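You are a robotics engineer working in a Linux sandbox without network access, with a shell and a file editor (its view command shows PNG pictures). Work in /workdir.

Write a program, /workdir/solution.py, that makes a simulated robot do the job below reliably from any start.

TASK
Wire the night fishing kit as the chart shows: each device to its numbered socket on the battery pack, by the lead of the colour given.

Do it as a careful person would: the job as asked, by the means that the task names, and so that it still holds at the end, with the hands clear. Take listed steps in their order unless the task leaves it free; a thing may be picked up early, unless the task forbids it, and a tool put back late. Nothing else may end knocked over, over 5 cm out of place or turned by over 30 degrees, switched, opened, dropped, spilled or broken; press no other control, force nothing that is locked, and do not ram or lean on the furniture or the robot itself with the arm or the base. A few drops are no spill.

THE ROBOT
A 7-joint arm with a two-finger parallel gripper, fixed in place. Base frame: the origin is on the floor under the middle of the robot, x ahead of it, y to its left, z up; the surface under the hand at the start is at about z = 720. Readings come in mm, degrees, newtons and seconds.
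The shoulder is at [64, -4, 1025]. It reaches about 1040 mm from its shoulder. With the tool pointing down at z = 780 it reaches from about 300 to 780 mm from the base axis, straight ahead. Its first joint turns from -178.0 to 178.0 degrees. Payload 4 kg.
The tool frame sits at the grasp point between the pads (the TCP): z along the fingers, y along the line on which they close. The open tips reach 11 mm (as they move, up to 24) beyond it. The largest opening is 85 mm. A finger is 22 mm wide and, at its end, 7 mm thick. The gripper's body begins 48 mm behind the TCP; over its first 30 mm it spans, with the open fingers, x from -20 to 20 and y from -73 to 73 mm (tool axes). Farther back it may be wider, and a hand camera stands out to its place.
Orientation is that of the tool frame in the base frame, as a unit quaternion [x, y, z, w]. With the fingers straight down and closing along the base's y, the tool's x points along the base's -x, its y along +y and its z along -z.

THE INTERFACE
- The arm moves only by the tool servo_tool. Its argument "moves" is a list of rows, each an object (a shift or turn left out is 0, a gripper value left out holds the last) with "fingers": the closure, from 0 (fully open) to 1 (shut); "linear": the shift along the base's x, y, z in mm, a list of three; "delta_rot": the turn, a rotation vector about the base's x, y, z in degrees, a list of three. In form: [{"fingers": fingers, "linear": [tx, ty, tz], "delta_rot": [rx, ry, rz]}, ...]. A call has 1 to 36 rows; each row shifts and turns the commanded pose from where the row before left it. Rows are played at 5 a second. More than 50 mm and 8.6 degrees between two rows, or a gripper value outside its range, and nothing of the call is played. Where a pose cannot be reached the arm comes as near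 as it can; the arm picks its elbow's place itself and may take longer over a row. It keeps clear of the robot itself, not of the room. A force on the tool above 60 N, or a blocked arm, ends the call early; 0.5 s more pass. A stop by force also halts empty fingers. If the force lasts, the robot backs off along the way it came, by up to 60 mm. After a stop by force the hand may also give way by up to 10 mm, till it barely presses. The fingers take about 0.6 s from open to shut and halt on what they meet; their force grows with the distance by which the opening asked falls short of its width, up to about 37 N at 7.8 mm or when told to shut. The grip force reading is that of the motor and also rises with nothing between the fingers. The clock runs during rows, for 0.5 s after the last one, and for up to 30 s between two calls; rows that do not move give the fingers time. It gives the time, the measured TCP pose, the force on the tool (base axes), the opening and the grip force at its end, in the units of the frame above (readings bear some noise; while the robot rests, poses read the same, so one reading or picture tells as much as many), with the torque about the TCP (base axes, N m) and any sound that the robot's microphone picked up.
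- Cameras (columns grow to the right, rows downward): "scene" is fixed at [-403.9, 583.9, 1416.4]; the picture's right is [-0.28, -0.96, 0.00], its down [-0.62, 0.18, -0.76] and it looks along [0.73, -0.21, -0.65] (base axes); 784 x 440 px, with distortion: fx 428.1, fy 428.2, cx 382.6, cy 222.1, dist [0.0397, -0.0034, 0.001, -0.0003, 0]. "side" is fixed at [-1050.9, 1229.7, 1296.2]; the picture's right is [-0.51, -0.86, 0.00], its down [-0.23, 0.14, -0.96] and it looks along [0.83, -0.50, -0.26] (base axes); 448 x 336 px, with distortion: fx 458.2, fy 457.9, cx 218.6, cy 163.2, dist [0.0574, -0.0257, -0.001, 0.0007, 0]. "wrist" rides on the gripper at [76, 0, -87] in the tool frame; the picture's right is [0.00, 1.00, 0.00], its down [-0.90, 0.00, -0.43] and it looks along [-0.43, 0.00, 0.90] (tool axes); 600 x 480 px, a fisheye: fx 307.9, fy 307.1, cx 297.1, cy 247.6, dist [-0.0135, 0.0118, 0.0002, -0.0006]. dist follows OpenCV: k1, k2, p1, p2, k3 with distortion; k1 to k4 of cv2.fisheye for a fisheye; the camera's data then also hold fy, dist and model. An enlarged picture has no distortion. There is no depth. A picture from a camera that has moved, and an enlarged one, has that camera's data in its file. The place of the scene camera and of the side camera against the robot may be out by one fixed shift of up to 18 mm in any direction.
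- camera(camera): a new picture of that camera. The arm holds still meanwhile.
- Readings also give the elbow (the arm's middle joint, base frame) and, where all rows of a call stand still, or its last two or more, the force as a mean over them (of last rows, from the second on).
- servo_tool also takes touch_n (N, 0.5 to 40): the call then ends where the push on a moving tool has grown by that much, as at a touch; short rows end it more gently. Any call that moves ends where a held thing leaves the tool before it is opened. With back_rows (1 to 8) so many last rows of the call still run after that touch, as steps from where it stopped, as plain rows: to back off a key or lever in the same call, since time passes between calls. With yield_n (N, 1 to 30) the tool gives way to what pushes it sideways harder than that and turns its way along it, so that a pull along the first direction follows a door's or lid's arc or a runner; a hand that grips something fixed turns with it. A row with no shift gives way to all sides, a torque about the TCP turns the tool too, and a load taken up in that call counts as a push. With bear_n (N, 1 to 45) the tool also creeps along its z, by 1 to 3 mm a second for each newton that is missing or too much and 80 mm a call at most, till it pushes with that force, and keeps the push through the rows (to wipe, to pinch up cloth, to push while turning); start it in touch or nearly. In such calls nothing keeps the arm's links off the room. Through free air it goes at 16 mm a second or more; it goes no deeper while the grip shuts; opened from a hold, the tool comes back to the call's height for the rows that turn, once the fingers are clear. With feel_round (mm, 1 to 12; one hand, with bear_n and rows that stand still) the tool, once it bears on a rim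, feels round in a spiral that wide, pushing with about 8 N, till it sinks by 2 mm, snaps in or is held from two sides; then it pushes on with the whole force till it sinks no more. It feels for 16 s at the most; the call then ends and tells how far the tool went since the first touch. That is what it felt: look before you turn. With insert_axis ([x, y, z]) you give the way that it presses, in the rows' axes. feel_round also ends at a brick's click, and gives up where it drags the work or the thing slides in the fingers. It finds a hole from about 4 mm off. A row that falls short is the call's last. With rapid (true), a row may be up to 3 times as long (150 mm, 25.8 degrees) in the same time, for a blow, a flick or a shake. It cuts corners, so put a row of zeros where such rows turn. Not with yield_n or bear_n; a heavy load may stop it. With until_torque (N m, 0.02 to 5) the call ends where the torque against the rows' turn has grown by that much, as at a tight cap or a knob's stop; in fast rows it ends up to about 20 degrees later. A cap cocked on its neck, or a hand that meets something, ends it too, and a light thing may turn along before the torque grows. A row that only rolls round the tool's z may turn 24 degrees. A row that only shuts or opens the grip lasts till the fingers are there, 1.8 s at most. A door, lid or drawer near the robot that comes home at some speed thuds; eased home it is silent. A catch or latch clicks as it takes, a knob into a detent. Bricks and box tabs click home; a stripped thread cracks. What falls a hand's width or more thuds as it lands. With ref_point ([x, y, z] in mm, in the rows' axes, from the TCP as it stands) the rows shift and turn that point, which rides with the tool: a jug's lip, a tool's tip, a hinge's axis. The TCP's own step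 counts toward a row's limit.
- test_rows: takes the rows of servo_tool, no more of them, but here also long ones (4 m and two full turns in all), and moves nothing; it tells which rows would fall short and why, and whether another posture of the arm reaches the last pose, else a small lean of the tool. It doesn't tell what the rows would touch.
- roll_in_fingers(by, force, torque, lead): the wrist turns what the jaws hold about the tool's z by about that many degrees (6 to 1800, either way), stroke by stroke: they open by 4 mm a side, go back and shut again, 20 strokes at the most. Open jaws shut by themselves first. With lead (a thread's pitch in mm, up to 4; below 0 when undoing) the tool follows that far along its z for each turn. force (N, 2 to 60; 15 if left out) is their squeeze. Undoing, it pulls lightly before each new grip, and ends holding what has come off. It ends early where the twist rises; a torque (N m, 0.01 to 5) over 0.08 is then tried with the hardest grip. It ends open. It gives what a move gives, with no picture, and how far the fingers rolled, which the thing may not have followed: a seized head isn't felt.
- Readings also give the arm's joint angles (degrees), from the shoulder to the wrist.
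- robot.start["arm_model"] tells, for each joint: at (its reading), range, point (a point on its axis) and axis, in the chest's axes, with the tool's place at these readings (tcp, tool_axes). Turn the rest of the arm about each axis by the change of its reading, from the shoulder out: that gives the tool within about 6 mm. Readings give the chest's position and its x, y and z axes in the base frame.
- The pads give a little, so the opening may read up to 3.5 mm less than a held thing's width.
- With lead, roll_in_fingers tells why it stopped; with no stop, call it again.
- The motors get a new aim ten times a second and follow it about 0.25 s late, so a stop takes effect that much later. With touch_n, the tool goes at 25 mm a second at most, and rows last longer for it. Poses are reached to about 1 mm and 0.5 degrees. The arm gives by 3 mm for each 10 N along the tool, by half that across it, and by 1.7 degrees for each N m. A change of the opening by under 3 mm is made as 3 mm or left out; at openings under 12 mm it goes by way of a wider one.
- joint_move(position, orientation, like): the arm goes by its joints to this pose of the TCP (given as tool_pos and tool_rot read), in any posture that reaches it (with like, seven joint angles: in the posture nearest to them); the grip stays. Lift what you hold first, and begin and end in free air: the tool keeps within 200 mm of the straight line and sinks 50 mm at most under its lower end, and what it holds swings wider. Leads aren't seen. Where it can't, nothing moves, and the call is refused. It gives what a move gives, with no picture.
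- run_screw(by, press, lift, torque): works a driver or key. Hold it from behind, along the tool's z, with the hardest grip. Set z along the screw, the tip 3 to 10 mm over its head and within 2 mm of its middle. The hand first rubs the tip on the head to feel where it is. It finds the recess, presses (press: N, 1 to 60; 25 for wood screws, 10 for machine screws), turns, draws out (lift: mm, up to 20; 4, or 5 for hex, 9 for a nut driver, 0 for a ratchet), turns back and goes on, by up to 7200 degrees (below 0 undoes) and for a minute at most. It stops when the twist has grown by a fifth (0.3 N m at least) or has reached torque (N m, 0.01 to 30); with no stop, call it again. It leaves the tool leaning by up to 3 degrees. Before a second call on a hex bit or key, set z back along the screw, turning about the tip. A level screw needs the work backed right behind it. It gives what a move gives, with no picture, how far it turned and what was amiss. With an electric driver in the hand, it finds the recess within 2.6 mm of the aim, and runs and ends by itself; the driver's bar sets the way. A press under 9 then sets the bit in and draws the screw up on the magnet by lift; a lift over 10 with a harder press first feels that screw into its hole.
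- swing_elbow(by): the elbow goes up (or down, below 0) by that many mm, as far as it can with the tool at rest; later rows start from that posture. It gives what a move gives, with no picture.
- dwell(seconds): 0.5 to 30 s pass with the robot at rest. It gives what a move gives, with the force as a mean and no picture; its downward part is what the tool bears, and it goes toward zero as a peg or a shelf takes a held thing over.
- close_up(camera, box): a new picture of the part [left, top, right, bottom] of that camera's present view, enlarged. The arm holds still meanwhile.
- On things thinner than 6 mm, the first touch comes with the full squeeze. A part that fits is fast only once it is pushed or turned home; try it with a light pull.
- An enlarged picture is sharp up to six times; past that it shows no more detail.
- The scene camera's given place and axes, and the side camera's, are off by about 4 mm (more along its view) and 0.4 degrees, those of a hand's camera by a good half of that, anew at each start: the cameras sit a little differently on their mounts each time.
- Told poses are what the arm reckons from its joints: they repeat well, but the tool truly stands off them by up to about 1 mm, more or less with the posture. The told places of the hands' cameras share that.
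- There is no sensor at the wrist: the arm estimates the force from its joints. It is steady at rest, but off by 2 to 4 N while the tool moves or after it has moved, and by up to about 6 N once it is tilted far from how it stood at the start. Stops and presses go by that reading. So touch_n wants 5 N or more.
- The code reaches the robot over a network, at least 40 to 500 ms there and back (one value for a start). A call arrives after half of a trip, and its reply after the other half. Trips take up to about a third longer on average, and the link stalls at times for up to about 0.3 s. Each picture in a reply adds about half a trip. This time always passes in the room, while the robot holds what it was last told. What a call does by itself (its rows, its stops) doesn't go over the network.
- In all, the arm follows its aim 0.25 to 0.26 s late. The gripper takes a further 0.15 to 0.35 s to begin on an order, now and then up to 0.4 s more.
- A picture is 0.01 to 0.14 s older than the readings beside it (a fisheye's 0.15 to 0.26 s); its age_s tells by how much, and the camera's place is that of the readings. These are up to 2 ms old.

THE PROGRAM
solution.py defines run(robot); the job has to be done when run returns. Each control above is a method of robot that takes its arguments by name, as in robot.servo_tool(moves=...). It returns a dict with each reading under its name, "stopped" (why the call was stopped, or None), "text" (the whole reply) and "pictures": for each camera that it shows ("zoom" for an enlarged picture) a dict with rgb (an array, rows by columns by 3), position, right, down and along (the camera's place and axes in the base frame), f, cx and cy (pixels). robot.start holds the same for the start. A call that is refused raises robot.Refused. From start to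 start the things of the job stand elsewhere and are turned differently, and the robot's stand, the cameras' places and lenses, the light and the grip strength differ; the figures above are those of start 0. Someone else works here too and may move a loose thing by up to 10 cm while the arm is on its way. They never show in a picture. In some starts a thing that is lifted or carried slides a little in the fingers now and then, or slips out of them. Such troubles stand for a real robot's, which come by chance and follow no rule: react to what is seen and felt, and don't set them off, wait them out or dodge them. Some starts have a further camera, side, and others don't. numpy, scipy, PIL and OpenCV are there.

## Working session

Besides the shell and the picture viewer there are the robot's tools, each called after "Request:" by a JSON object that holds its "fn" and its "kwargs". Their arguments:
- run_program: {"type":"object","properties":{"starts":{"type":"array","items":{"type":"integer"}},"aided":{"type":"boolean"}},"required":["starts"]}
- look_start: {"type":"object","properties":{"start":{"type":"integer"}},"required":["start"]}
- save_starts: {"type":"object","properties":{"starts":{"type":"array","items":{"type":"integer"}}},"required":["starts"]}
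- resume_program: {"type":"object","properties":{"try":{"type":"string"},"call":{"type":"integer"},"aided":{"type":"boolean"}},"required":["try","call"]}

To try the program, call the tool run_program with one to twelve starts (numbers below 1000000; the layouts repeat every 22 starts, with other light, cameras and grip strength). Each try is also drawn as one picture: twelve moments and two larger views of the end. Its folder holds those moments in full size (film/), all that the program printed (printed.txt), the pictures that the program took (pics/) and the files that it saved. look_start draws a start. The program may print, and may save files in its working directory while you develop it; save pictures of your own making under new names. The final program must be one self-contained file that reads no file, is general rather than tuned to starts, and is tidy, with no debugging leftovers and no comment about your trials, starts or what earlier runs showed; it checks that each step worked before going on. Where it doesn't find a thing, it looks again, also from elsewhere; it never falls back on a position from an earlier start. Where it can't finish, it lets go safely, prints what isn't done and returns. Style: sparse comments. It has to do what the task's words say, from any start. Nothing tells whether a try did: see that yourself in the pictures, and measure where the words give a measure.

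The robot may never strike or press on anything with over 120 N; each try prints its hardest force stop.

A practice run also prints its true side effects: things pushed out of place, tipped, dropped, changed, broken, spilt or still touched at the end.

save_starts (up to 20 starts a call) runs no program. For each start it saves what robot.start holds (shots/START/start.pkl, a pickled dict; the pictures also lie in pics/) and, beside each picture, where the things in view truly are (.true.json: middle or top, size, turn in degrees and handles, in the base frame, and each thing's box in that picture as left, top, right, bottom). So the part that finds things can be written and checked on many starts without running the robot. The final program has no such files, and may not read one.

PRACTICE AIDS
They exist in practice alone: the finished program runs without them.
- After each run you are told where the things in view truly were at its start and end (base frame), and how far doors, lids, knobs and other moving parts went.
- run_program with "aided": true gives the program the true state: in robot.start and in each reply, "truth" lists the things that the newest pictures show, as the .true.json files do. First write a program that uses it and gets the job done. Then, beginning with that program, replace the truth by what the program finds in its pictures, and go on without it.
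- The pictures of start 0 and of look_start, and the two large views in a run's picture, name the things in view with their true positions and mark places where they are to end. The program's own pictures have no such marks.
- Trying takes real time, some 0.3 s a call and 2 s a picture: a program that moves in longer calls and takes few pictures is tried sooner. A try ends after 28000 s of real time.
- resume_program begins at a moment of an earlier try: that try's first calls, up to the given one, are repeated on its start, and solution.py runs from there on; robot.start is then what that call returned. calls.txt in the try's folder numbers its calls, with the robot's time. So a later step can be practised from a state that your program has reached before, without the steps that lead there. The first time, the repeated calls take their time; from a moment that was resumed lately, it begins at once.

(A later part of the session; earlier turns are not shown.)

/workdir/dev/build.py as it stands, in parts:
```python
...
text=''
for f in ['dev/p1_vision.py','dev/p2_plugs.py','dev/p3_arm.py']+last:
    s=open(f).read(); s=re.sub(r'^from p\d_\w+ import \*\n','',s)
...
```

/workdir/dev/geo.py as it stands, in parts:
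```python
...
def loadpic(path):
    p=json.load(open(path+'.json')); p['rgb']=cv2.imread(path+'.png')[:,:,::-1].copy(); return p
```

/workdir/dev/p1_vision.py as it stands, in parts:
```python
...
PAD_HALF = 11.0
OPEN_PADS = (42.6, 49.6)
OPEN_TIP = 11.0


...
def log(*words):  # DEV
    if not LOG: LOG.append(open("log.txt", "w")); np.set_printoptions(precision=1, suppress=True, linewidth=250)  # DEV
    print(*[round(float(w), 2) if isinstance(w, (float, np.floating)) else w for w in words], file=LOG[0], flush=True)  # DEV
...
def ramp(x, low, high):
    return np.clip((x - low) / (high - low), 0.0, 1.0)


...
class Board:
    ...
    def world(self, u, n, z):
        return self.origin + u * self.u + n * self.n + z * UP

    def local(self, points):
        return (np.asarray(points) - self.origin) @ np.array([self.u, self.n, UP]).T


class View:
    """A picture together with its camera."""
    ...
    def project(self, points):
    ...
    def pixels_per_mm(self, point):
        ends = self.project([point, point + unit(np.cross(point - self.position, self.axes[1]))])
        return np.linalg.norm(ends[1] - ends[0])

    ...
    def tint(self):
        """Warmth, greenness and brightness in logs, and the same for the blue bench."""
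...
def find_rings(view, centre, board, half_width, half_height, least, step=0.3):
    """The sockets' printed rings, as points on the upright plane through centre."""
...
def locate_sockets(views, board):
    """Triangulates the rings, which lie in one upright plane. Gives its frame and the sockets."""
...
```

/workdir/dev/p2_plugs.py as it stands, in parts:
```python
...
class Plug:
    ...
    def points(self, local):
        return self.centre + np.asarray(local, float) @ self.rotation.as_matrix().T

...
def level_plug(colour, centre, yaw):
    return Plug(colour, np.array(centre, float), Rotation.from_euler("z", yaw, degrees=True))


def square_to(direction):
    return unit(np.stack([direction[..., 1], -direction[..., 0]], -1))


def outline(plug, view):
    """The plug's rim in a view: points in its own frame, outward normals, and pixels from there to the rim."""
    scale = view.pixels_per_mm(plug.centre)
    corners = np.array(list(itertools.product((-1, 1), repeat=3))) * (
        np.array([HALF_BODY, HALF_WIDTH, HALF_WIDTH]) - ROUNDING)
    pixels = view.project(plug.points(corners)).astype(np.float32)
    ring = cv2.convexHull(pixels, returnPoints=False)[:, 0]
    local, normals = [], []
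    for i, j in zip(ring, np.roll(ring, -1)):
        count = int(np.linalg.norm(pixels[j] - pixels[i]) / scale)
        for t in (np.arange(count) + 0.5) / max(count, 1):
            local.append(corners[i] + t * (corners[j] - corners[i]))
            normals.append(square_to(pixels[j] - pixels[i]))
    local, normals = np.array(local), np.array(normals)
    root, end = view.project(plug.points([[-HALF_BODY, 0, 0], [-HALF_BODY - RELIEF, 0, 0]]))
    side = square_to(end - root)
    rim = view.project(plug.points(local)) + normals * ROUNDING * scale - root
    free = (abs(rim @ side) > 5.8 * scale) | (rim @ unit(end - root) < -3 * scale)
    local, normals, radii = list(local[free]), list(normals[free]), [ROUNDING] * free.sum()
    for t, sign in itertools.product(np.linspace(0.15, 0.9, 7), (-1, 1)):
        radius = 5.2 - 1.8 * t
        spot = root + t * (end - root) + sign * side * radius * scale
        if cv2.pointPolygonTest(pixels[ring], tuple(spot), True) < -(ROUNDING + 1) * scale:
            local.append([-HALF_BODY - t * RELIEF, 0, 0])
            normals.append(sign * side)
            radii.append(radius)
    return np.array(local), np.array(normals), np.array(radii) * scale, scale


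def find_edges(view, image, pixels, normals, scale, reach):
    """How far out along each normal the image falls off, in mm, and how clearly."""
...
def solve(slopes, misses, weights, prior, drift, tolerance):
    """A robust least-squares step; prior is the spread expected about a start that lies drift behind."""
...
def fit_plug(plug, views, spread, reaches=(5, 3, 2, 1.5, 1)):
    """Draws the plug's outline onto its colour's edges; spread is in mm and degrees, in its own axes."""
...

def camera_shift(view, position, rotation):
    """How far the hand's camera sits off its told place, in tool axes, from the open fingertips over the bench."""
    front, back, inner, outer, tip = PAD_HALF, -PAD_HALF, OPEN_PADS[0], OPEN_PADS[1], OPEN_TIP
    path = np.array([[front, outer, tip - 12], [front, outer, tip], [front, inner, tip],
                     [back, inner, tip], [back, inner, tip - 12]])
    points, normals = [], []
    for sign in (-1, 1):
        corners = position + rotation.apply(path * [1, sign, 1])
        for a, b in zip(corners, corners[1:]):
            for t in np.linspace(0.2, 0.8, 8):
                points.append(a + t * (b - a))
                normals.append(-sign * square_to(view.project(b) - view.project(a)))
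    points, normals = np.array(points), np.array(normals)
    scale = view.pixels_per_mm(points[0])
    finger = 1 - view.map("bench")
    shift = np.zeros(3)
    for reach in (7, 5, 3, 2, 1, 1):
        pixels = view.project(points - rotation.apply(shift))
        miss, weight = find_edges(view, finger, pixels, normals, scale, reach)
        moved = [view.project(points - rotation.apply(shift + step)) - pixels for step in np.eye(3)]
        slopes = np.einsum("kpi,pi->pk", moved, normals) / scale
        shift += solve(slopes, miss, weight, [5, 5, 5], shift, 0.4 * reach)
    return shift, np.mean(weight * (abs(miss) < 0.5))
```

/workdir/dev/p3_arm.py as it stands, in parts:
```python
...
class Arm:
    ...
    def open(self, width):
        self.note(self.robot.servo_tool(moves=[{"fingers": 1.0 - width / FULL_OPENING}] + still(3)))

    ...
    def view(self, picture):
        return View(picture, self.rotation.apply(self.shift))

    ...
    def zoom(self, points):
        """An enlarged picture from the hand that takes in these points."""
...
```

Request:
{"fn": "run_program", "kwargs": {"starts": [1,2,4,7,9,11,16,18]}}

```text
start 1: the program ran to its end; ended at 55 s after 25 calls; force stops 0; side effects: none; picture: runs/007_start1/film.png
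truly, at the start (base frame, mm): blue lead middle [427.0, 299.0, 723.0]; blue plug middle [522.0, 387.0, 726.0], turned -81.0 degrees; blue plug middle [544.0, 245.0, 726.0], turned -81.0 degrees; red lead middle [340.0, -94.0, 723.0]; red plug middle [452.0, -29.0, 726.0], turned -94.0 degrees; red plug middle [442.0, -173.0, 726.0], turned -94.0 degrees; green lead middle [371.0, 416.0, 724.0]; green plug middle [496.0, 446.0, 726.0], turned -111.0 degrees; green plug middle [445.0, 310.0, 727.0], turned -112.0 degrees; white lead middle [433.0, 116.0, 723.0]; white plug middle [552.0, 165.0, 726.0], turned -102.0 degrees; white plug middle [523.0, 24.0, 726.0], turned -102.0 degrees
truly, at the end (base frame, mm): blue lead middle [427.0, 299.0, 723.0]; blue plug middle [522.0, 387.0, 726.0], turned -81.0 degrees; blue plug middle [544.0, 245.0, 726.0], turned -81.0 degrees; red lead middle [340.0, -94.0, 723.0]; red plug middle [452.0, -29.0, 726.0], turned -94.0 degrees; red plug middle [442.0, -173.0, 726.0], turned -94.0 degrees; green lead middle [371.0, 416.0, 724.0]; green plug middle [496.0, 446.0, 726.0], turned -111.0 degrees; green plug middle [445.0, 310.0, 727.0], turned -112.0 degrees; white lead middle [433.0, 116.0, 723.0]; white plug middle [552.0, 165.0, 726.0], turned -102.0 degrees; white plug middle [523.0, 24.0, 726.0], turned -102.0 degrees; wiring chart middle [899.0, 196.0, 853.0], turned -91.0 degrees

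start 2: the program crashed; ended at 55 s after 20 calls; force stops 0; side effects: none; picture: runs/007_start2/film.png
truly, at the start (base frame, mm): blue lead middle [357.0, 395.0, 723.0]; blue plug middle [371.0, 523.0, 726.0], turned -40.0 degrees; blue plug middle [484.0, 428.0, 726.0], turned -43.0 degrees; red lead middle [511.0, 111.0, 723.0]; red plug middle [490.0, 238.0, 726.0], turned -24.0 degrees; red plug middle [621.0, 178.0, 726.0], turned -24.0 degrees; green lead middle [138.0, 614.0, 723.0]; green plug middle [109.0, 739.0, 726.0], turned -21.0 degrees; green plug middle [243.0, 688.0, 726.0], turned -21.0 degrees; white lead middle [433.0, 350.0, 724.0]; white plug middle [464.0, 476.0, 726.0], turned -48.0 degrees; white plug middle [560.0, 368.0, 726.0], turned -48.0 degrees
truly, at the end (base frame, mm): blue lead middle [357.0, 395.0, 723.0]; blue plug middle [371.0, 523.0, 726.0], turned -40.0 degrees; blue plug middle [484.0, 428.0, 726.0], turned -43.0 degrees; red lead middle [511.0, 111.0, 723.0]; red plug middle [490.0, 238.0, 726.0], turned -24.0 degrees; red plug middle [621.0, 178.0, 726.0], turned -24.0 degrees; green lead middle [138.0, 614.0, 723.0]; green plug middle [109.0, 739.0, 726.0], turned -21.0 degrees; green plug middle [243.0, 688.0, 726.0], turned -21.0 degrees; white lead middle [433.0, 350.0, 724.0]; white plug middle [464.0, 476.0, 726.0], turned -48.0 degrees; white plug middle [560.0, 368.0, 726.0], turned -48.0 degrees; wiring chart middle [688.0, 725.0, 853.0], turned -45.0 degrees
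Traceback (most recent call last):
  File "solution.py", line 652, in run
    arm.go(plug.centre + UP * up + (heading(b.yaw) * 63 if up > 200 else 0), b.yaw + turn, tilt, within=1.0)
    ~~~~~~^^^^^^^^^^^^^^^^^^^^^^^^^^^^^^^^^^^^^^^^^^^^^^^^^^^^^^^^^^^^^^^^^^^^^^^^^^^^^^^^^^^^^^^^^^^^^^^^^^
  File "solution.py", line 602, in go
    raise Trouble("the hand did not get to its place")
<run_path>.Trouble: the hand did not get to its place

start 4: the program ran to its end; ended at 64 s after 25 calls; force stops 0; side effects: none; picture: runs/007_start4/film.png
truly, at the start (base frame, mm): blue lead middle [199.0, 405.0, 723.0]; blue plug middle [240.0, 528.0, 726.0], turned -52.0 degrees; blue plug middle [328.0, 414.0, 726.0], turned -52.0 degrees; red lead middle [355.0, 123.0, 723.0]; red plug middle [403.0, 243.0, 727.0], turned -54.0 degrees; red plug middle [484.0, 124.0, 726.0], turned -56.0 degrees; green lead middle [82.0, 586.0, 723.0]; green plug middle [129.0, 706.0, 726.0], turned -55.0 degrees; green plug middle [211.0, 588.0, 726.0], turned -55.0 degrees; white lead middle [362.0, 268.0, 723.0]; white plug middle [393.0, 393.0, 726.0], turned -48.0 degrees; white plug middle [490.0, 287.0, 726.0], turned -48.0 degrees
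truly, at the end (base frame, mm): blue lead middle [199.0, 405.0, 723.0]; blue plug middle [240.0, 528.0, 726.0], turned -52.0 degrees; blue plug middle [328.0, 414.0, 726.0], turned -52.0 degrees; red lead middle [355.0, 123.0, 723.0]; red plug middle [403.0, 243.0, 727.0], turned -54.0 degrees; red plug middle [484.0, 124.0, 726.0], turned -56.0 degrees; green lead middle [82.0, 586.0, 723.0]; green plug middle [129.0, 706.0, 726.0], turned -55.0 degrees; green plug middle [211.0, 588.0, 726.0], turned -55.0 degrees; white lead middle [362.0, 268.0, 723.0]; white plug middle [393.0, 393.0, 726.0], turned -48.0 degrees; white plug middle [490.0, 287.0, 726.0], turned -48.0 degrees; wiring chart middle [613.0, 652.0, 853.0], turned -46.0 degrees

start 7: the program ran to its end; ended at 69 s after 25 calls; force stops 0; side effects: none; picture: runs/007_start7/film.png
truly, at the start (base frame, mm): blue lead middle [351.0, 167.0, 723.0]; blue plug middle [469.0, 221.0, 726.0], turned -99.0 degrees; blue plug middle [445.0, 79.0, 726.0], turned -99.0 degrees; red lead middle [309.0, -178.0, 723.0]; red plug middle [435.0, -148.0, 726.0], turned -110.0 degrees; red plug middle [385.0, -283.0, 726.0], turned -110.0 degrees; green lead middle [440.0, 482.0, 723.0]; green plug middle [569.0, 482.0, 726.0], turned -124.0 degrees; green plug middle [488.0, 363.0, 726.0], turned -124.0 degrees; white lead middle [330.0, 94.0, 724.0]; white plug middle [453.0, 134.0, 726.0], turned -106.0 degrees; white plug middle [413.0, -5.0, 726.0], turned -106.0 degrees
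truly, at the end (base frame, mm): blue lead middle [351.0, 167.0, 723.0]; blue plug middle [469.0, 221.0, 726.0], turned -99.0 degrees; blue plug middle [445.0, 79.0, 726.0], turned -99.0 degrees; red lead middle [309.0, -178.0, 723.0]; red plug middle [435.0, -148.0, 726.0], turned -110.0 degrees; red plug middle [385.0, -283.0, 726.0], turned -110.0 degrees; green lead middle [440.0, 482.0, 723.0]; green plug middle [569.0, 482.0, 726.0], turned -124.0 degrees; green plug middle [488.0, 363.0, 726.0], turned -124.0 degrees; white lead middle [330.0, 94.0, 724.0]; white plug middle [453.0, 134.0, 726.0], turned -106.0 degrees; white plug middle [413.0, -5.0, 726.0], turned -106.0 degrees; wiring chart middle [853.0, 56.0, 853.0], turned -89.0 degrees

start 9: the program ran to its end; ended at 60 s after 26 calls; force stops 0; side effects: none; picture: runs/007_start9/film.png
truly, at the start (base frame, mm): blue lead middle [393.0, 98.0, 723.0]; blue plug middle [501.0, 170.0, 726.0], turned -90.0 degrees; blue plug middle [501.0, 26.0, 726.0], turned -90.0 degrees; red lead middle [391.0, -326.0, 723.0]; red plug middle [446.0, -209.0, 726.0], turned -59.0 degrees; red plug middle [520.0, -333.0, 726.0], turned -59.0 degrees; green lead middle [347.0, 360.0, 723.0]; green plug middle [470.0, 398.0, 726.0], turned -107.0 degrees; green plug middle [428.0, 260.0, 726.0], turned -107.0 degrees; white lead middle [350.0, 17.0, 724.0]; white plug middle [452.0, 97.0, 726.0], turned -85.0 degrees; white plug middle [462.0, -47.0, 726.0], turned -86.0 degrees
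truly, at the end (base frame, mm): blue lead middle [393.0, 98.0, 723.0]; blue plug middle [501.0, 170.0, 726.0], turned -90.0 degrees; blue plug middle [501.0, 26.0, 726.0], turned -90.0 degrees; red lead middle [391.0, -326.0, 723.0]; red plug middle [446.0, -209.0, 726.0], turned -59.0 degrees; red plug middle [520.0, -333.0, 726.0], turned -59.0 degrees; green lead middle [347.0, 360.0, 723.0]; green plug middle [470.0, 398.0, 726.0], turned -107.0 degrees; green plug middle [428.0, 260.0, 726.0], turned -107.0 degrees; white lead middle [350.0, 17.0, 724.0]; white plug middle [452.0, 97.0, 726.0], turned -85.0 degrees; white plug middle [462.0, -47.0, 726.0], turned -86.0 degrees; wiring chart middle [852.0, 36.0, 853.0], turned -89.0 degrees

start 11: the program crashed; ended at 15 s after 4 calls; force stops 0; side effects: none; picture: runs/007_start11/film.png
truly, at the start (base frame, mm): blue lead middle [290.0, 395.0, 723.0]; blue plug middle [355.0, 507.0, 726.0], turned -64.0 degrees; blue plug middle [417.0, 377.0, 726.0], turned -64.0 degrees; red lead middle [452.0, 243.0, 724.0]; red plug middle [500.0, 364.0, 726.0], turned -54.0 degrees; red plug middle [580.0, 244.0, 726.0], turned -56.0 degrees; green lead middle [151.0, 511.0, 723.0]; green plug middle [104.0, 631.0, 726.0], turned -13.0 degrees; green plug middle [244.0, 600.0, 726.0], turned -13.0 degrees; white lead middle [468.0, 301.0, 723.0]; white plug middle [495.0, 428.0, 726.0], turned -45.0 degrees; white plug middle [595.0, 325.0, 726.0], turned -46.0 degrees
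truly, at the end (base frame, mm): blue lead middle [290.0, 395.0, 723.0]; blue plug middle [355.0, 507.0, 726.0], turned -64.0 degrees; blue plug middle [417.0, 377.0, 726.0], turned -64.0 degrees; red lead middle [452.0, 243.0, 724.0]; red plug middle [500.0, 364.0, 726.0], turned -54.0 degrees; red plug middle [580.0, 244.0, 726.0], turned -56.0 degrees; green lead middle [151.0, 511.0, 723.0]; green plug middle [104.0, 631.0, 726.0], turned -13.0 degrees; green plug middle [244.0, 600.0, 726.0], turned -13.0 degrees; white lead middle [468.0, 301.0, 723.0]; white plug middle [495.0, 428.0, 726.0], turned -45.0 degrees; white plug middle [595.0, 325.0, 726.0], turned -46.0 degrees; scrap tray middle [240.0, 933.0, 732.0], turned -45.0 degrees; wiring chart middle [679.0, 731.0, 853.0], turned -44.0 degrees
Traceback (most recent call last):
  File "solution.py", line 639, in run
    arm.go(b.world(u, -85, 960), b.yaw, -8); views.append(arm.look())
    ~~~~~~^^^^^^^^^^^^^^^^^^^^^^^^^^^^^^^^^
  File "solution.py", line 602, in go
    raise Trouble("the hand did not get to its place")
<run_path>.Trouble: the hand did not get to its place

start 16: the program ran to its end; ended at 61 s after 25 calls; force stops 0; side effects: none; picture: runs/007_start16/film.png
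truly, at the start (base frame, mm): blue lead middle [373.0, 151.0, 723.0]; blue plug middle [480.0, 222.0, 726.0], turned -90.0 degrees; blue plug middle [480.0, 78.0, 726.0], turned -90.0 degrees; red lead middle [334.0, -87.0, 723.0]; red plug middle [452.0, -34.0, 726.0], turned -100.0 degrees; red plug middle [427.0, -176.0, 726.0], turned -100.0 degrees; green lead middle [320.0, 306.0, 723.0]; green plug middle [443.0, 347.0, 726.0], turned -105.0 degrees; green plug middle [404.0, 208.0, 727.0], turned -106.0 degrees; white lead middle [397.0, 126.0, 724.0]; white plug middle [516.0, 178.0, 726.0], turned -101.0 degrees; white plug middle [490.0, 36.0, 726.0], turned -101.0 degrees
truly, at the end (base frame, mm): blue lead middle [373.0, 151.0, 723.0]; blue plug middle [480.0, 222.0, 726.0], turned -90.0 degrees; blue plug middle [480.0, 78.0, 726.0], turned -90.0 degrees; red lead middle [334.0, -87.0, 723.0]; red plug middle [452.0, -34.0, 726.0], turned -100.0 degrees; red plug middle [427.0, -176.0, 726.0], turned -100.0 degrees; green lead middle [320.0, 306.0, 723.0]; green plug middle [443.0, 347.0, 726.0], turned -105.0 degrees; green plug middle [404.0, 208.0, 727.0], turned -106.0 degrees; white lead middle [397.0, 126.0, 724.0]; white plug middle [516.0, 178.0, 726.0], turned -101.0 degrees; white plug middle [490.0, 36.0, 726.0], turned -101.0 degrees; wiring chart middle [848.0, 113.0, 853.0], turned -89.0 degrees

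start 18: the program crashed; ended at 21 s after 4 calls; force stops 0; side effects: none; picture: runs/007_start18/film.png
truly, at the start (base frame, mm): blue lead middle [127.0, 473.0, 723.0]; blue plug middle [133.0, 602.0, 726.0], turned -36.0 degrees; blue plug middle [249.0, 516.0, 726.0], turned -36.0 degrees; red lead middle [328.0, 192.0, 723.0]; red plug middle [323.0, 321.0, 727.0], turned -31.0 degrees; red plug middle [445.0, 246.0, 726.0], turned -32.0 degrees; green lead middle [-57.0, 665.0, 723.0]; green plug middle [18.0, 770.0, 726.0], turned -70.0 degrees; green plug middle [69.0, 635.0, 726.0], turned -70.0 degrees; white lead middle [261.0, 341.0, 723.0]; white plug middle [330.0, 450.0, 726.0], turned -66.0 degrees; white plug middle [388.0, 319.0, 726.0], turned -66.0 degrees
truly, at the end (base frame, mm): blue lead middle [127.0, 473.0, 723.0]; blue plug middle [133.0, 602.0, 726.0], turned -36.0 degrees; blue plug middle [249.0, 516.0, 726.0], turned -36.0 degrees; red lead middle [328.0, 192.0, 723.0]; red plug middle [323.0, 321.0, 727.0], turned -31.0 degrees; red plug middle [445.0, 246.0, 726.0], turned -32.0 degrees; green lead middle [-57.0, 665.0, 723.0]; green plug middle [18.0, 770.0, 726.0], turned -70.0 degrees; green plug middle [69.0, 635.0, 726.0], turned -70.0 degrees; white lead middle [261.0, 341.0, 723.0]; white plug middle [330.0, 450.0, 726.0], turned -66.0 degrees; white plug middle [388.0, 319.0, 726.0], turned -66.0 degrees; scrap tray middle [99.0, 933.0, 732.0], turned -45.0 degrees; rusty gear middle [-212.0, 806.0, 729.0], turned -45.0 degrees; brass gear middle [7.0, 1025.0, 729.0], turned -45.0 degrees
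Traceback (most recent call last):
  File "solution.py", line 639, in run
    arm.go(b.world(u, -85, 960), b.yaw, -8); views.append(arm.look())
    ~~~~~~^^^^^^^^^^^^^^^^^^^^^^^^^^^^^^^^^
  File "solution.py", line 602, in go
    raise Trouble("the hand did not get to its place")
<run_path>.Trouble: the hand did not get to its place
```

```bash
cd /workdir && for s in 1 2 11 18 7 16; do echo == $s; cut -c1-600 runs/007_start$s/log.txt | grep -v "^view\|^face\|^board\|^cal"; done
```

```text
== 1
jm 10.8 [1.8, 22.3, -34.3, 91.7, -166.9, -70.0, -38.2]
8 [1.0, 1.0, 1.0, 1.0, 1.0, 1.0, 1.0, 0.92]
plug white [547.926888001215, 161.58862239040226, 726.5048667836696] -9.06
== 2
jm 16.1 [24.7, 37.7, -50.7, 75.2, -151.2, -80.1, -28.8]
8 [1.0, 1.0, 1.0, 1.0, 1.0, 1.0, 1.0, 0.99]
plug white [462.8805118918117, 478.44292784447293, 726.5060768131852] 42.76
fell short [10.6 11.3 19.7] 17.51 [47.8, 72.2, -38.2, 3.1, -145.1, -110.6, -22.4] 1]
out of reach, approached as far as the arm can: row 1 (row 1: joint 4 at its end (1 is at the shoulder); short by 6.0 mm and 4.0 degrees)
joints allow a turn about the tool's z of: [150.0, -190.0]
chest position: [-0.3, -0.1, 1024.8]
chest axes: [[1.0, 0.0, 0.0], [0.0, 1.0, 0.0], [0.0, 0.0, 1.0]]
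== 11
jm 11.6 [25.1, 39.6, -51.8, 72.6, -149.5, -81.5, -28.9]
fell short [-2.7  8.  -1.2] 0.42 [68.4, 71.0, -42.1, 1.1, -141.7, -115.1, -25.2] .0]
out of reach, approached as far as the arm can: row 1 (row 1: joint 4 at its end (1 is at the shoulder); short by 9.0 mm and 0.0 degrees)
joints allow a turn about the tool's z of: [150.0, -200.0]
chest position: [0.0, -0.1, 1024.7]
chest axes: [[1.0, 0.0, 0.0], [0.0, 1.0, 0.0], [0.0, 0.0, 1.0]]
== 18
jm 15.6 [58.5, 30.4, -34.5, 80.0, -162.5, -74.9, -48.3]
fell short [-12.7  29.2  -4.7] 1.34 [87.2, 70.0, -31.9, 2.3, -153.7, -112.6, -44.9] 2]
out of reach, approached as far as the arm can: row 1 (row 1: joint 4 at its end (1 is at the shoulder); short by 32.0 mm and 1.0 degrees)
joints allow a turn about the tool's z of: [130.0, -220.0]
chest position: [-0.1, 0.0, 1024.9]
chest axes: [[1.0, 0.0, 0.0], [0.0, 1.0, 0.0], [0.0, 0.0, 1.0]]
== 7
jm 15.3 [-24.0, 9.7, -39.3, 107.3, -173.1, -65.1, -17.2]
9 [0.9, 0.78, 0.9, 0.78, 1.0, 0.99, 0.99, 0.98, 0.72]
plug blue [446.3161443023652, 80.64191263109267, 726.5012591943452] -9.32
== 16
jm 11.8 [-19.5, 13.5, -41.3, 103.8, -170.1, -66.4, -24.7]
8 [1.0, 0.88, 1.0, 0.99, 1.0, 1.0, 1.0, 1.0]
plug blue [478.37019668617177, 80.00456408208368, 726.5053360839645] -0.53
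```

```bash
cd /workdir && cat > dev/t11.py <<'E'
import sys,time,glob,json,re; sys.path.insert(0,'dev')
from geo import load,loadpic
from p3_arm import *
np.set_printoptions(precision=2,suppress=True,linewidth=220)
out=[];o2=[]
for st in (1,4,7,9,16,2):
    d=f'runs/007_start{st}/'; L=open(d+'log.txt').read().splitlines()
    def poses(tag): return [(np.array(eval(m[0])),Rotation.from_quat(eval(m[1]))) for l in L if l.startswith(tag) for m in [re.findall(r'\[.*?\]',l)]]
    Z=[loadpic(f[:-4]) for f in sorted(glob.glob(d+'pics/*zoom.png'))]
    P,R=poses('cal')[0]; v=View(Z[0]); sh,q=camera_shift(v,P,R)
    im=v.rgb.astype(np.uint8)[:,:,::-1].copy()
    path=np.array([[11,49.6,-1],[11,49.6,11],[11,42.6,11],[-11,42.6,11],[-11,42.6,-1]])
    for sg in(-1,1):
        cv2.polylines(im,[(v.project(P+R.apply(path*[1,sg,1]-sh))*16).astype(np.int32)],False,(0,0,255),1,cv2.LINE_AA,4)
    out.append(im[200:420])
    l=[l for l in L if l.startswith('plug')][0].split(' ',2); c=l[1]; cen=np.array(eval(re.findall(r'\[.*?\]',l[2])[0])); yaw=float(l[2].split()[-1])
    V=poses('view')
    if len(V)<4: continue
    def fits(s): return [fit_plug(level_plug(c,[cen[0],cen[1],726.5],yaw),[View(Z[1+i],V[i][1].apply(s))],[6,6,.01,.1,.1,10]) for i in range(4)]
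    def res(s):
        C=np.array([f.centre[:2] for f in fits(s)]); return (C-C.mean(0)).ravel()
    s=sh.copy()
    for it in range(2):
        r=res(s); J=np.array([res(s+e)-r for e in np.eye(3)]).T; s=s-np.linalg.lstsq(J,r,rcond=None)[0]
    F=fits(s)
    print(st,c,'fingers',sh,round(q,2),'motion',s,'diff',sh-s,'res',res(s),[round(f.quality,2) for f in F],[round(f.yaw,1) for f in F],F[0].centre)
    b=[l for l in L if l.startswith('board')][0]; b=Board(np.array(eval(re.findall(r'\[.*?\]',b)[0])),float(b.split()[-1]))
    for name,ss in (('fingers',sh),('motion',s)):
        FV=[View(Z[5+i],poses('face')[i][1].apply(ss)) for i in range(2)]
        bb,S=locate_sockets(FV,b); 
        f=fit_plug(level_plug(c,[cen[0],cen[1],726.5],yaw),[View(Z[1+i],V[i][1].apply(ss)) for i in (0,3)],[6,6,5,10,10,10])
        print('   ',name,'socket z',np.array([x[2] for x in S]),'two-view',f.centre,round(f.pitch,1),f.rotation.as_euler('ZYX',degrees=True)[2].round(1))
    for i in range(4):
        vv=View(Z[1+i],V[i][1].apply(s)); im=vv.rgb.astype(np.uint8)[:,:,::-1].copy(); loc,nr,rad,sc=outline(F[i],vv)
        for p in vv.project(F[i].points(loc))+nr*rad[:,None]: cv2.circle(im,tuple((p*16).astype(int)),24,(0,255,255),-1,cv2.LINE_AA,4)
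        o2.append(cv2.resize(im[100:500,100:500],(300,300),interpolation=cv2.INTER_AREA))
cv2.imwrite('v/a.png',np.vstack([np.hstack(out[i:i+2]) for i in range(0,6,2)]+[np.hstack(o2[i:i+4]) for i in range(0,12,4)]))
E
python3 dev/t11.py
```

```text
1 white fingers [-4.93  2.27  6.85] 0.52 motion [-5.49  1.24  4.7 ] diff [0.56 1.03 2.15] res [-0.13 -0.12 -0.01  0.18  0.17  0.   -0.03 -0.06] [1.0, 0.97, 0.98, 0.97] [np.float64(-11.5), np.float64(-11.6), np.float64(-11.4), np.float64(-11.6)] [550.77 163.69 726.5 ]
    fingers socket z [] two-view [550.01 164.76 725.12] -0.1 0.3
    motion socket z [] two-view [550.85 163.7  726.43] -0.5 -0.2
4 blue fingers [-0.97  0.1  -0.3 ] 0.73 motion [-0.85  1.5  -4.23] diff [-0.12 -1.4   3.92] res [-0.35  0.26  0.    0.07  0.07 -0.    0.28 -0.33] [1.0, 1.0, 1.0, 1.0] [np.float64(38.0), np.float64(38.1), np.float64(38.0), np.float64(37.9)] [327.34 415.82 726.5 ]
    fingers socket z [] two-view [327.81 413.84 726.35] -7.4 4.3
    motion socket z [] two-view [327.27 415.24 727.75] -5.4 4.0
7 blue fingers [ 4.61 -2.22 -6.43] 0.75 motion [ 3.18 -2.52 -8.82] diff [1.43 0.3  2.4 ] res [-0.03  0.06 -0.01  0.06  0.06  0.01 -0.01 -0.13] [0.99, 1.0, 1.0, 1.0] [np.float64(-9.6), np.float64(-9.6), np.float64(-9.7), np.float64(-9.7)] [446.31  79.33 726.5 ]
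    fingers socket z [] two-view [444.3   79.58 725.7 ] -3.0 1.5
    motion socket z [] two-view [446.06  79.26 727.21] -3.1 0.6
9 white fingers [1.75 0.74 0.45] 0.73 motion [ 2.51  0.72 -3.54] diff [-0.76  0.01  3.99] res [ 0.03  0.14 -0.05  0.    0.01  0.06  0.02 -0.2 ] [1.0, 0.97, 0.94, 0.96] [np.float64(4.5), np.float64(4.3), np.float64(4.4), np.float64(4.4)] [450.82  97.69 726.5 ]
    fingers socket z [] two-view [451.04  97.54 724.26] 1.6 1.5
    motion socket z [] two-view [451.11  97.56 725.74] 3.2 2.4
16 blue fingers [ 3.54 -3.01 -6.79] 0.61 motion [ 1.65 -1.19 -8.33] diff [ 1.89 -1.82  1.54] res [ 0.1  -0.   -0.13 -0.    0.    0.14  0.03 -0.13] [0.99, 1.0, 1.0, 1.0] [np.float64(-0.2), np.float64(-0.2), np.float64(-0.2), np.float64(-0.4)] [480.49  79.23 726.5 ]
    fingers socket z [] two-view [478.42  77.41 725.24] 1.0 0.9
    motion socket z [] two-view [480.5   79.2  726.41] 1.0 0.5
```

View /workdir/v/a.png

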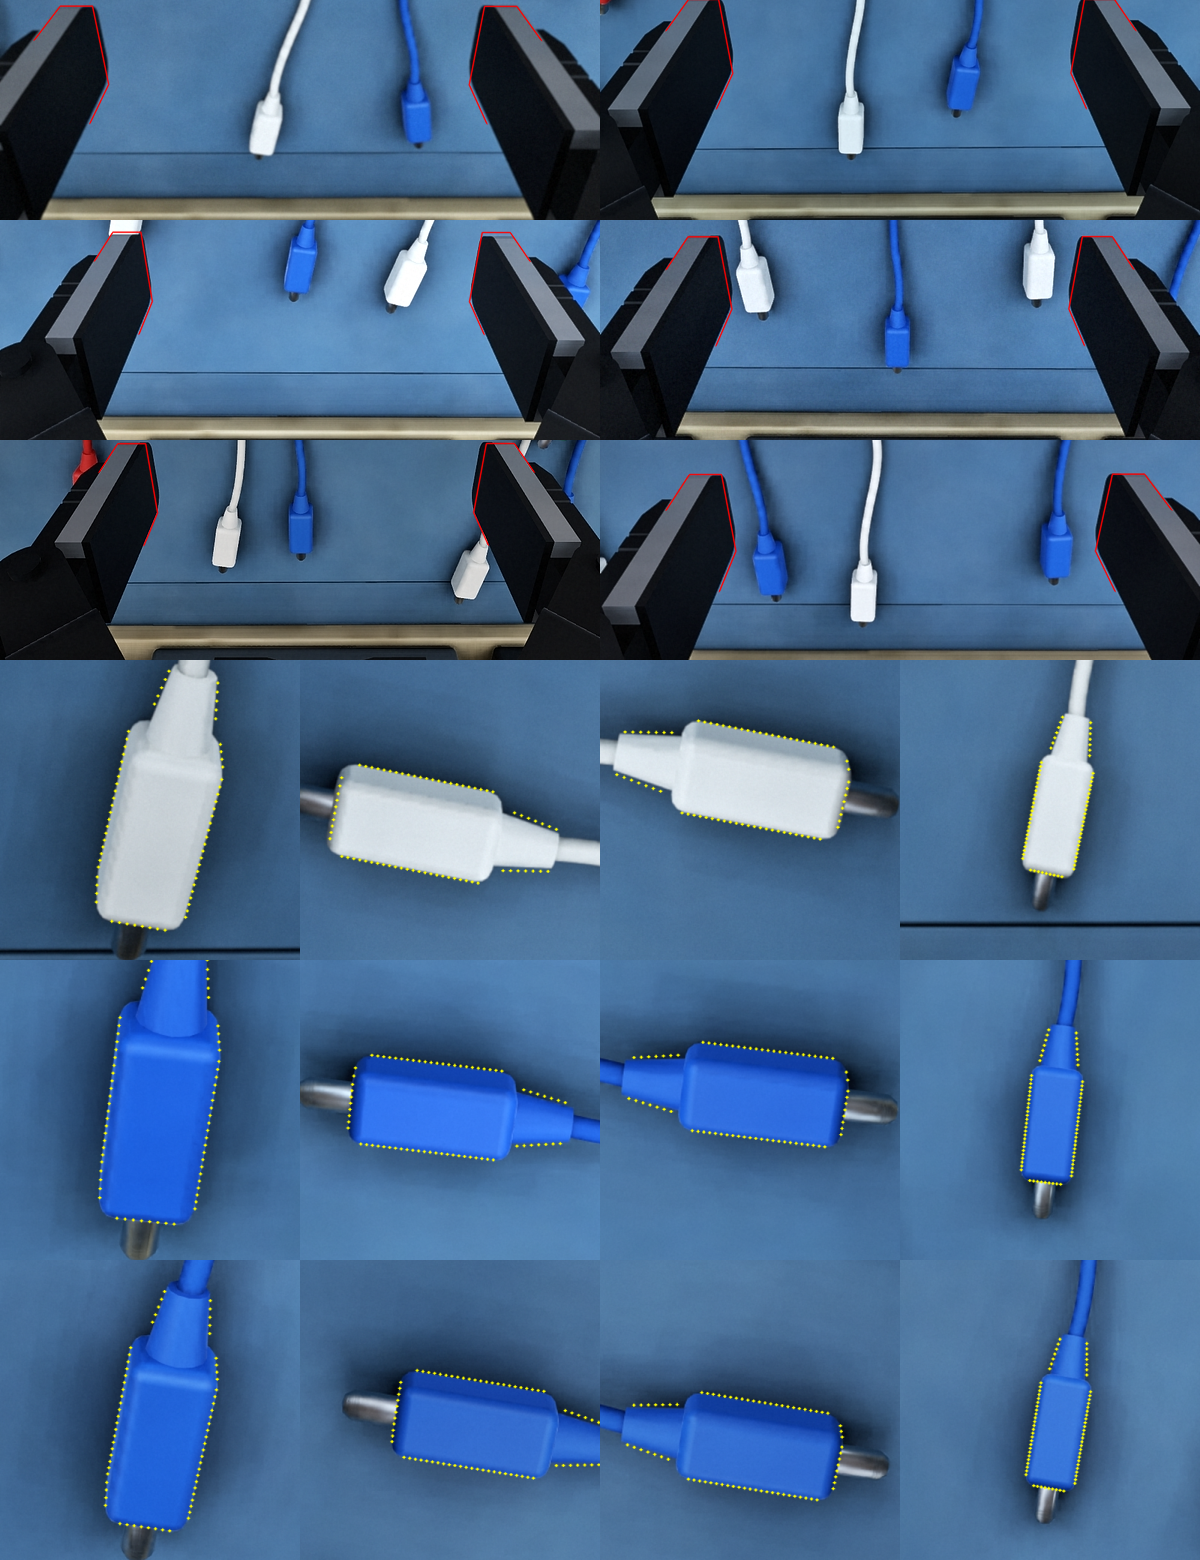

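```bash
cd /workdir && cat > dev/t12.py <<'E'
import sys,time,glob,json,re; sys.path.insert(0,'dev')
from geo import load,loadpic
from p3_arm import *
np.set_printoptions(precision=2,suppress=True,linewidth=220)
out=[]
for st in (1,4,7,9,16,2):
    d=f'runs/007_start{st}/'; L=open(d+'log.txt').read().splitlines()
    def poses(tag): return [(np.array(eval(m[0])),Rotation.from_quat(eval(m[1]))) for l in L if l.startswith(tag) for m in [re.findall(r'\[.*?\]',l)]]
    Z=[loadpic(f[:-4]) for f in sorted(glob.glob(d+'pics/*zoom.png'))]
    v=View(Z[0]); im=np.clip((v.rgb/255)**.6*255,0,255).astype(np.uint8)[:,:,::-1]
    out.append(cv2.resize(np.hstack([im[190:400,0:170],im[190:400,430:600]]),None,fx=2.6,fy=2.6,interpolation=cv2.INTER_CUBIC))
    if len(Z)<7: continue
    b=[l for l in L if l.startswith('board')][0]; b=Board(np.array(eval(re.findall(r'\[.*?\]',b)[0])),float(b.split()[-1]))
    for i in (5,6):
        r=b.local(find_rings(View(Z[i]),b.world(0,0,770),b,400,30,.5)); print(st,len(r),'roll',np.degrees(np.polyfit(r[:,0],r[:,2],1)[0]).round(2),end=' | ')
    print()
cv2.imwrite('v/a.png',np.vstack([np.hstack(out[i:i+2]) for i in range(0,6,2)]))
E
python3 dev/t12.py
```

```text
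1 4 roll 0.12 | 1 4 roll 0.12 | 
4 4 roll 0.21 | 4 4 roll 0.27 | 
7 4 roll -0.28 | 7 4 roll -0.24 | 
9 4 roll -0.15 | 9 4 roll -0.15 | 
16 4 roll -0.13 | 16 4 roll -0.07 | 
```

View /workdir/v/a.png

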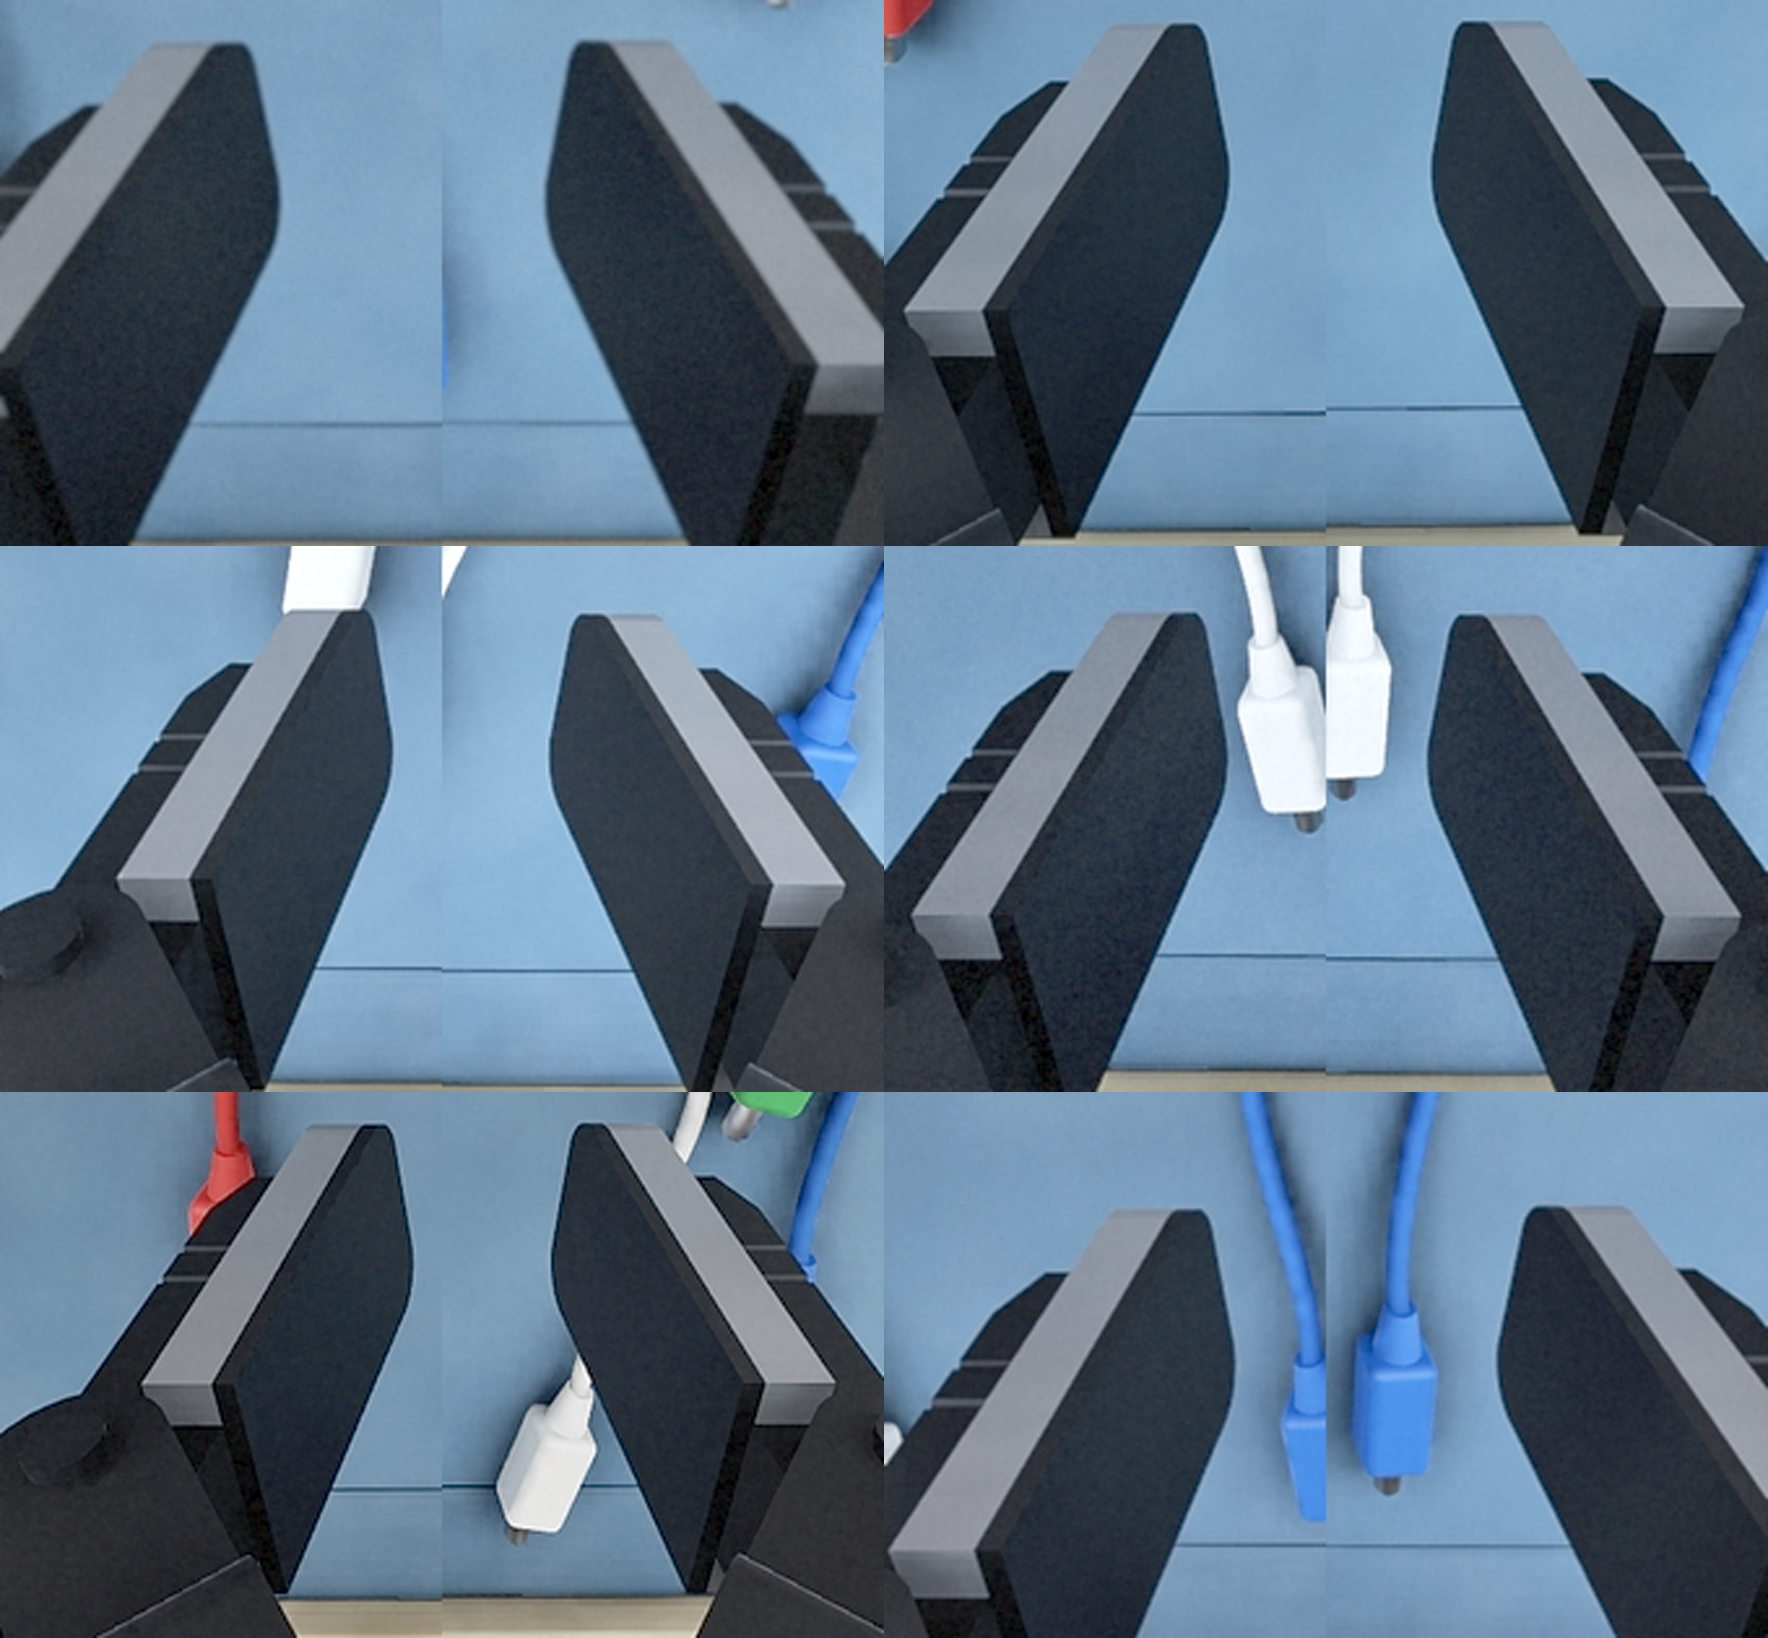

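```bash
cd /workdir && python3 - <<'E'
s=open('dev/p2_plugs.py').read()
a=s.index('def camera_shift')
s=s[:a]+'''def camera_shift(view, position, rotation):
    """How far the hand's camera sits off its told place, in tool axes, from the outline of the open rubber pads."""
    points, normals = [], []
    for (start, end), sign in itertools.product(PAD_EDGES, (-1, 1)):
        a, b = position + rotation.apply(np.array([start, end]) * [1, sign, 1])
        for t in np.linspace(0, 1, 12):
            points.append(a + t * (b - a))
            normals.append(-sign * square_to(view.project(b) - view.project(a)))
    points, normals = np.array(points), np.array(normals)
    scale = view.pixels_per_mm(points.mean(0))
    rubber = ramp(view.grey / np.exp(view.tint[1][2]), 0.65, 0.2).astype(np.float32)
    shift = np.zeros(3)
    for reach in (8, 6, 4, 2, 1, 1):
        pixels = view.project(points - rotation.apply(shift))
        miss, weight = find_edges(view, rubber, pixels, normals, scale, reach)
        moved = [view.project(points - rotation.apply(shift + step)) - pixels for step in np.eye(3)]
        slopes = np.einsum("kpi,pi->pk", moved, normals) / scale
        shift += solve(slopes, miss, weight, [5, 5, 5], shift, 0.4 * reach)
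    log("pads", np.round(miss.reshape(6, 12).mean(1) * 10, 1))  # DEV
    return shift, np.mean(weight * (abs(miss) < 0.6))
'''
s=s.replace('radius = 5.2 - 1.8 * t','radius = 4.7 - 1.8 * t')
open('dev/p2_plugs.py','w').write(s)
s=open('dev/p1_vision.py').read()
s=s.replace('''OPEN_PADS = (42.6, 49.6)
OPEN_TIP = 11.0
''','''PAD_EDGES = (((11.0, 43.9, -20.0), (11.0, 43.9, 5.0)),
             ((7.0, 42.6, 10.0), (-7.0, 42.6, 10.0)),
             ((-11.0, 42.6, 5.0), (-11.0, 42.6, -15.0)))
''')
open('dev/p1_vision.py','w').write(s)
E
python3 dev/t11.py | grep -v "motion socket"; cat log.txt
```

```text
1 white fingers [-6.1  2.3  4. ] 1.0 motion [-5.5  1.2  4.7] diff [-0.6  1.  -0.7] res [-0.1 -0.1 -0.   0.2  0.2  0.  -0.  -0.1] [1.0, 0.97, 0.97, 0.97] [np.float64(-11.5), np.float64(-11.6), np.float64(-11.6), np.float64(-11.6)] [550.8 163.7 726.5]
    fingers socket z [] two-view [551.6 164.7 726.9] -0.5 -0.3
4 blue fingers [-2.1  0.1 -3.6] 1.0 motion [-0.9  1.5 -4.1] diff [-1.2 -1.4  0.5] res [-0.4  0.3  0.   0.1  0.1 -0.   0.3 -0.3] [1.0, 1.0, 1.0, 1.0] [np.float64(37.9), np.float64(37.9), np.float64(38.0), np.float64(37.9)] [327.3 415.8 726.5]
    fingers socket z [] two-view [329.  415.  727.5] -4.5 4.1
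7 blue fingers [ 3.5 -2.2 -8.1] 1.0 motion [ 3.2 -2.5 -8.8] diff [0.3 0.3 0.8] res [-0.   0.1 -0.   0.1  0.1  0.  -0.  -0.1] [0.99, 1.0, 0.99, 1.0] [np.float64(-9.6), np.float64(-9.9), np.float64(-9.7), np.float64(-9.8)] [446.3  79.3 726.5]
    fingers socket z [] two-view [445.6  79.6 726.8] -3.1 0.7
9 white fingers [ 0.6  0.7 -2.8] 1.0 motion [ 2.5  0.7 -3.6] diff [-1.9 -0.1  0.8] res [ 0.   0.1 -0.1  0.   0.   0.1  0.  -0.2] [1.0, 0.97, 0.94, 0.96] [np.float64(4.7), np.float64(4.4), np.float64(4.3), np.float64(4.4)] [450.8  97.7 726.5]
    fingers socket z [] two-view [452.8  97.5 726. ] 2.1 2.1
16 blue fingers [  2.8  -3.  -11. ] 1.0 motion [ 1.6 -1.2 -8.3] diff [ 1.2 -1.8 -2.7] res [ 0.1 -0.  -0.1  0.   0.   0.1  0.  -0.1] [0.99, 1.0, 1.0, 1.0] [np.float64(-0.2), np.float64(-0.4), np.float64(-0.2), np.float64(-0.3)] [480.5  79.2 726.5]
    fingers socket z [] two-view [479.7  77.4 727.6] 0.6 -0.3
pads [-0.5 -0.2 -0.8  0.4 -0.4 -1.5]
pads [ 0.2  0.3 -0.2  0.6  0.6 -0. ]
pads [ 0.4 -0.1  1.4 -0.4 -0.   0.8]
pads [ 0.2  0.3  0.4 -0.2  0.   0.8]
pads [0.5 0.4 0.6 0.6 1.  0.7]
pads [ 0.3  0.1 -0.5  0.1  0.7 -0.2]
```

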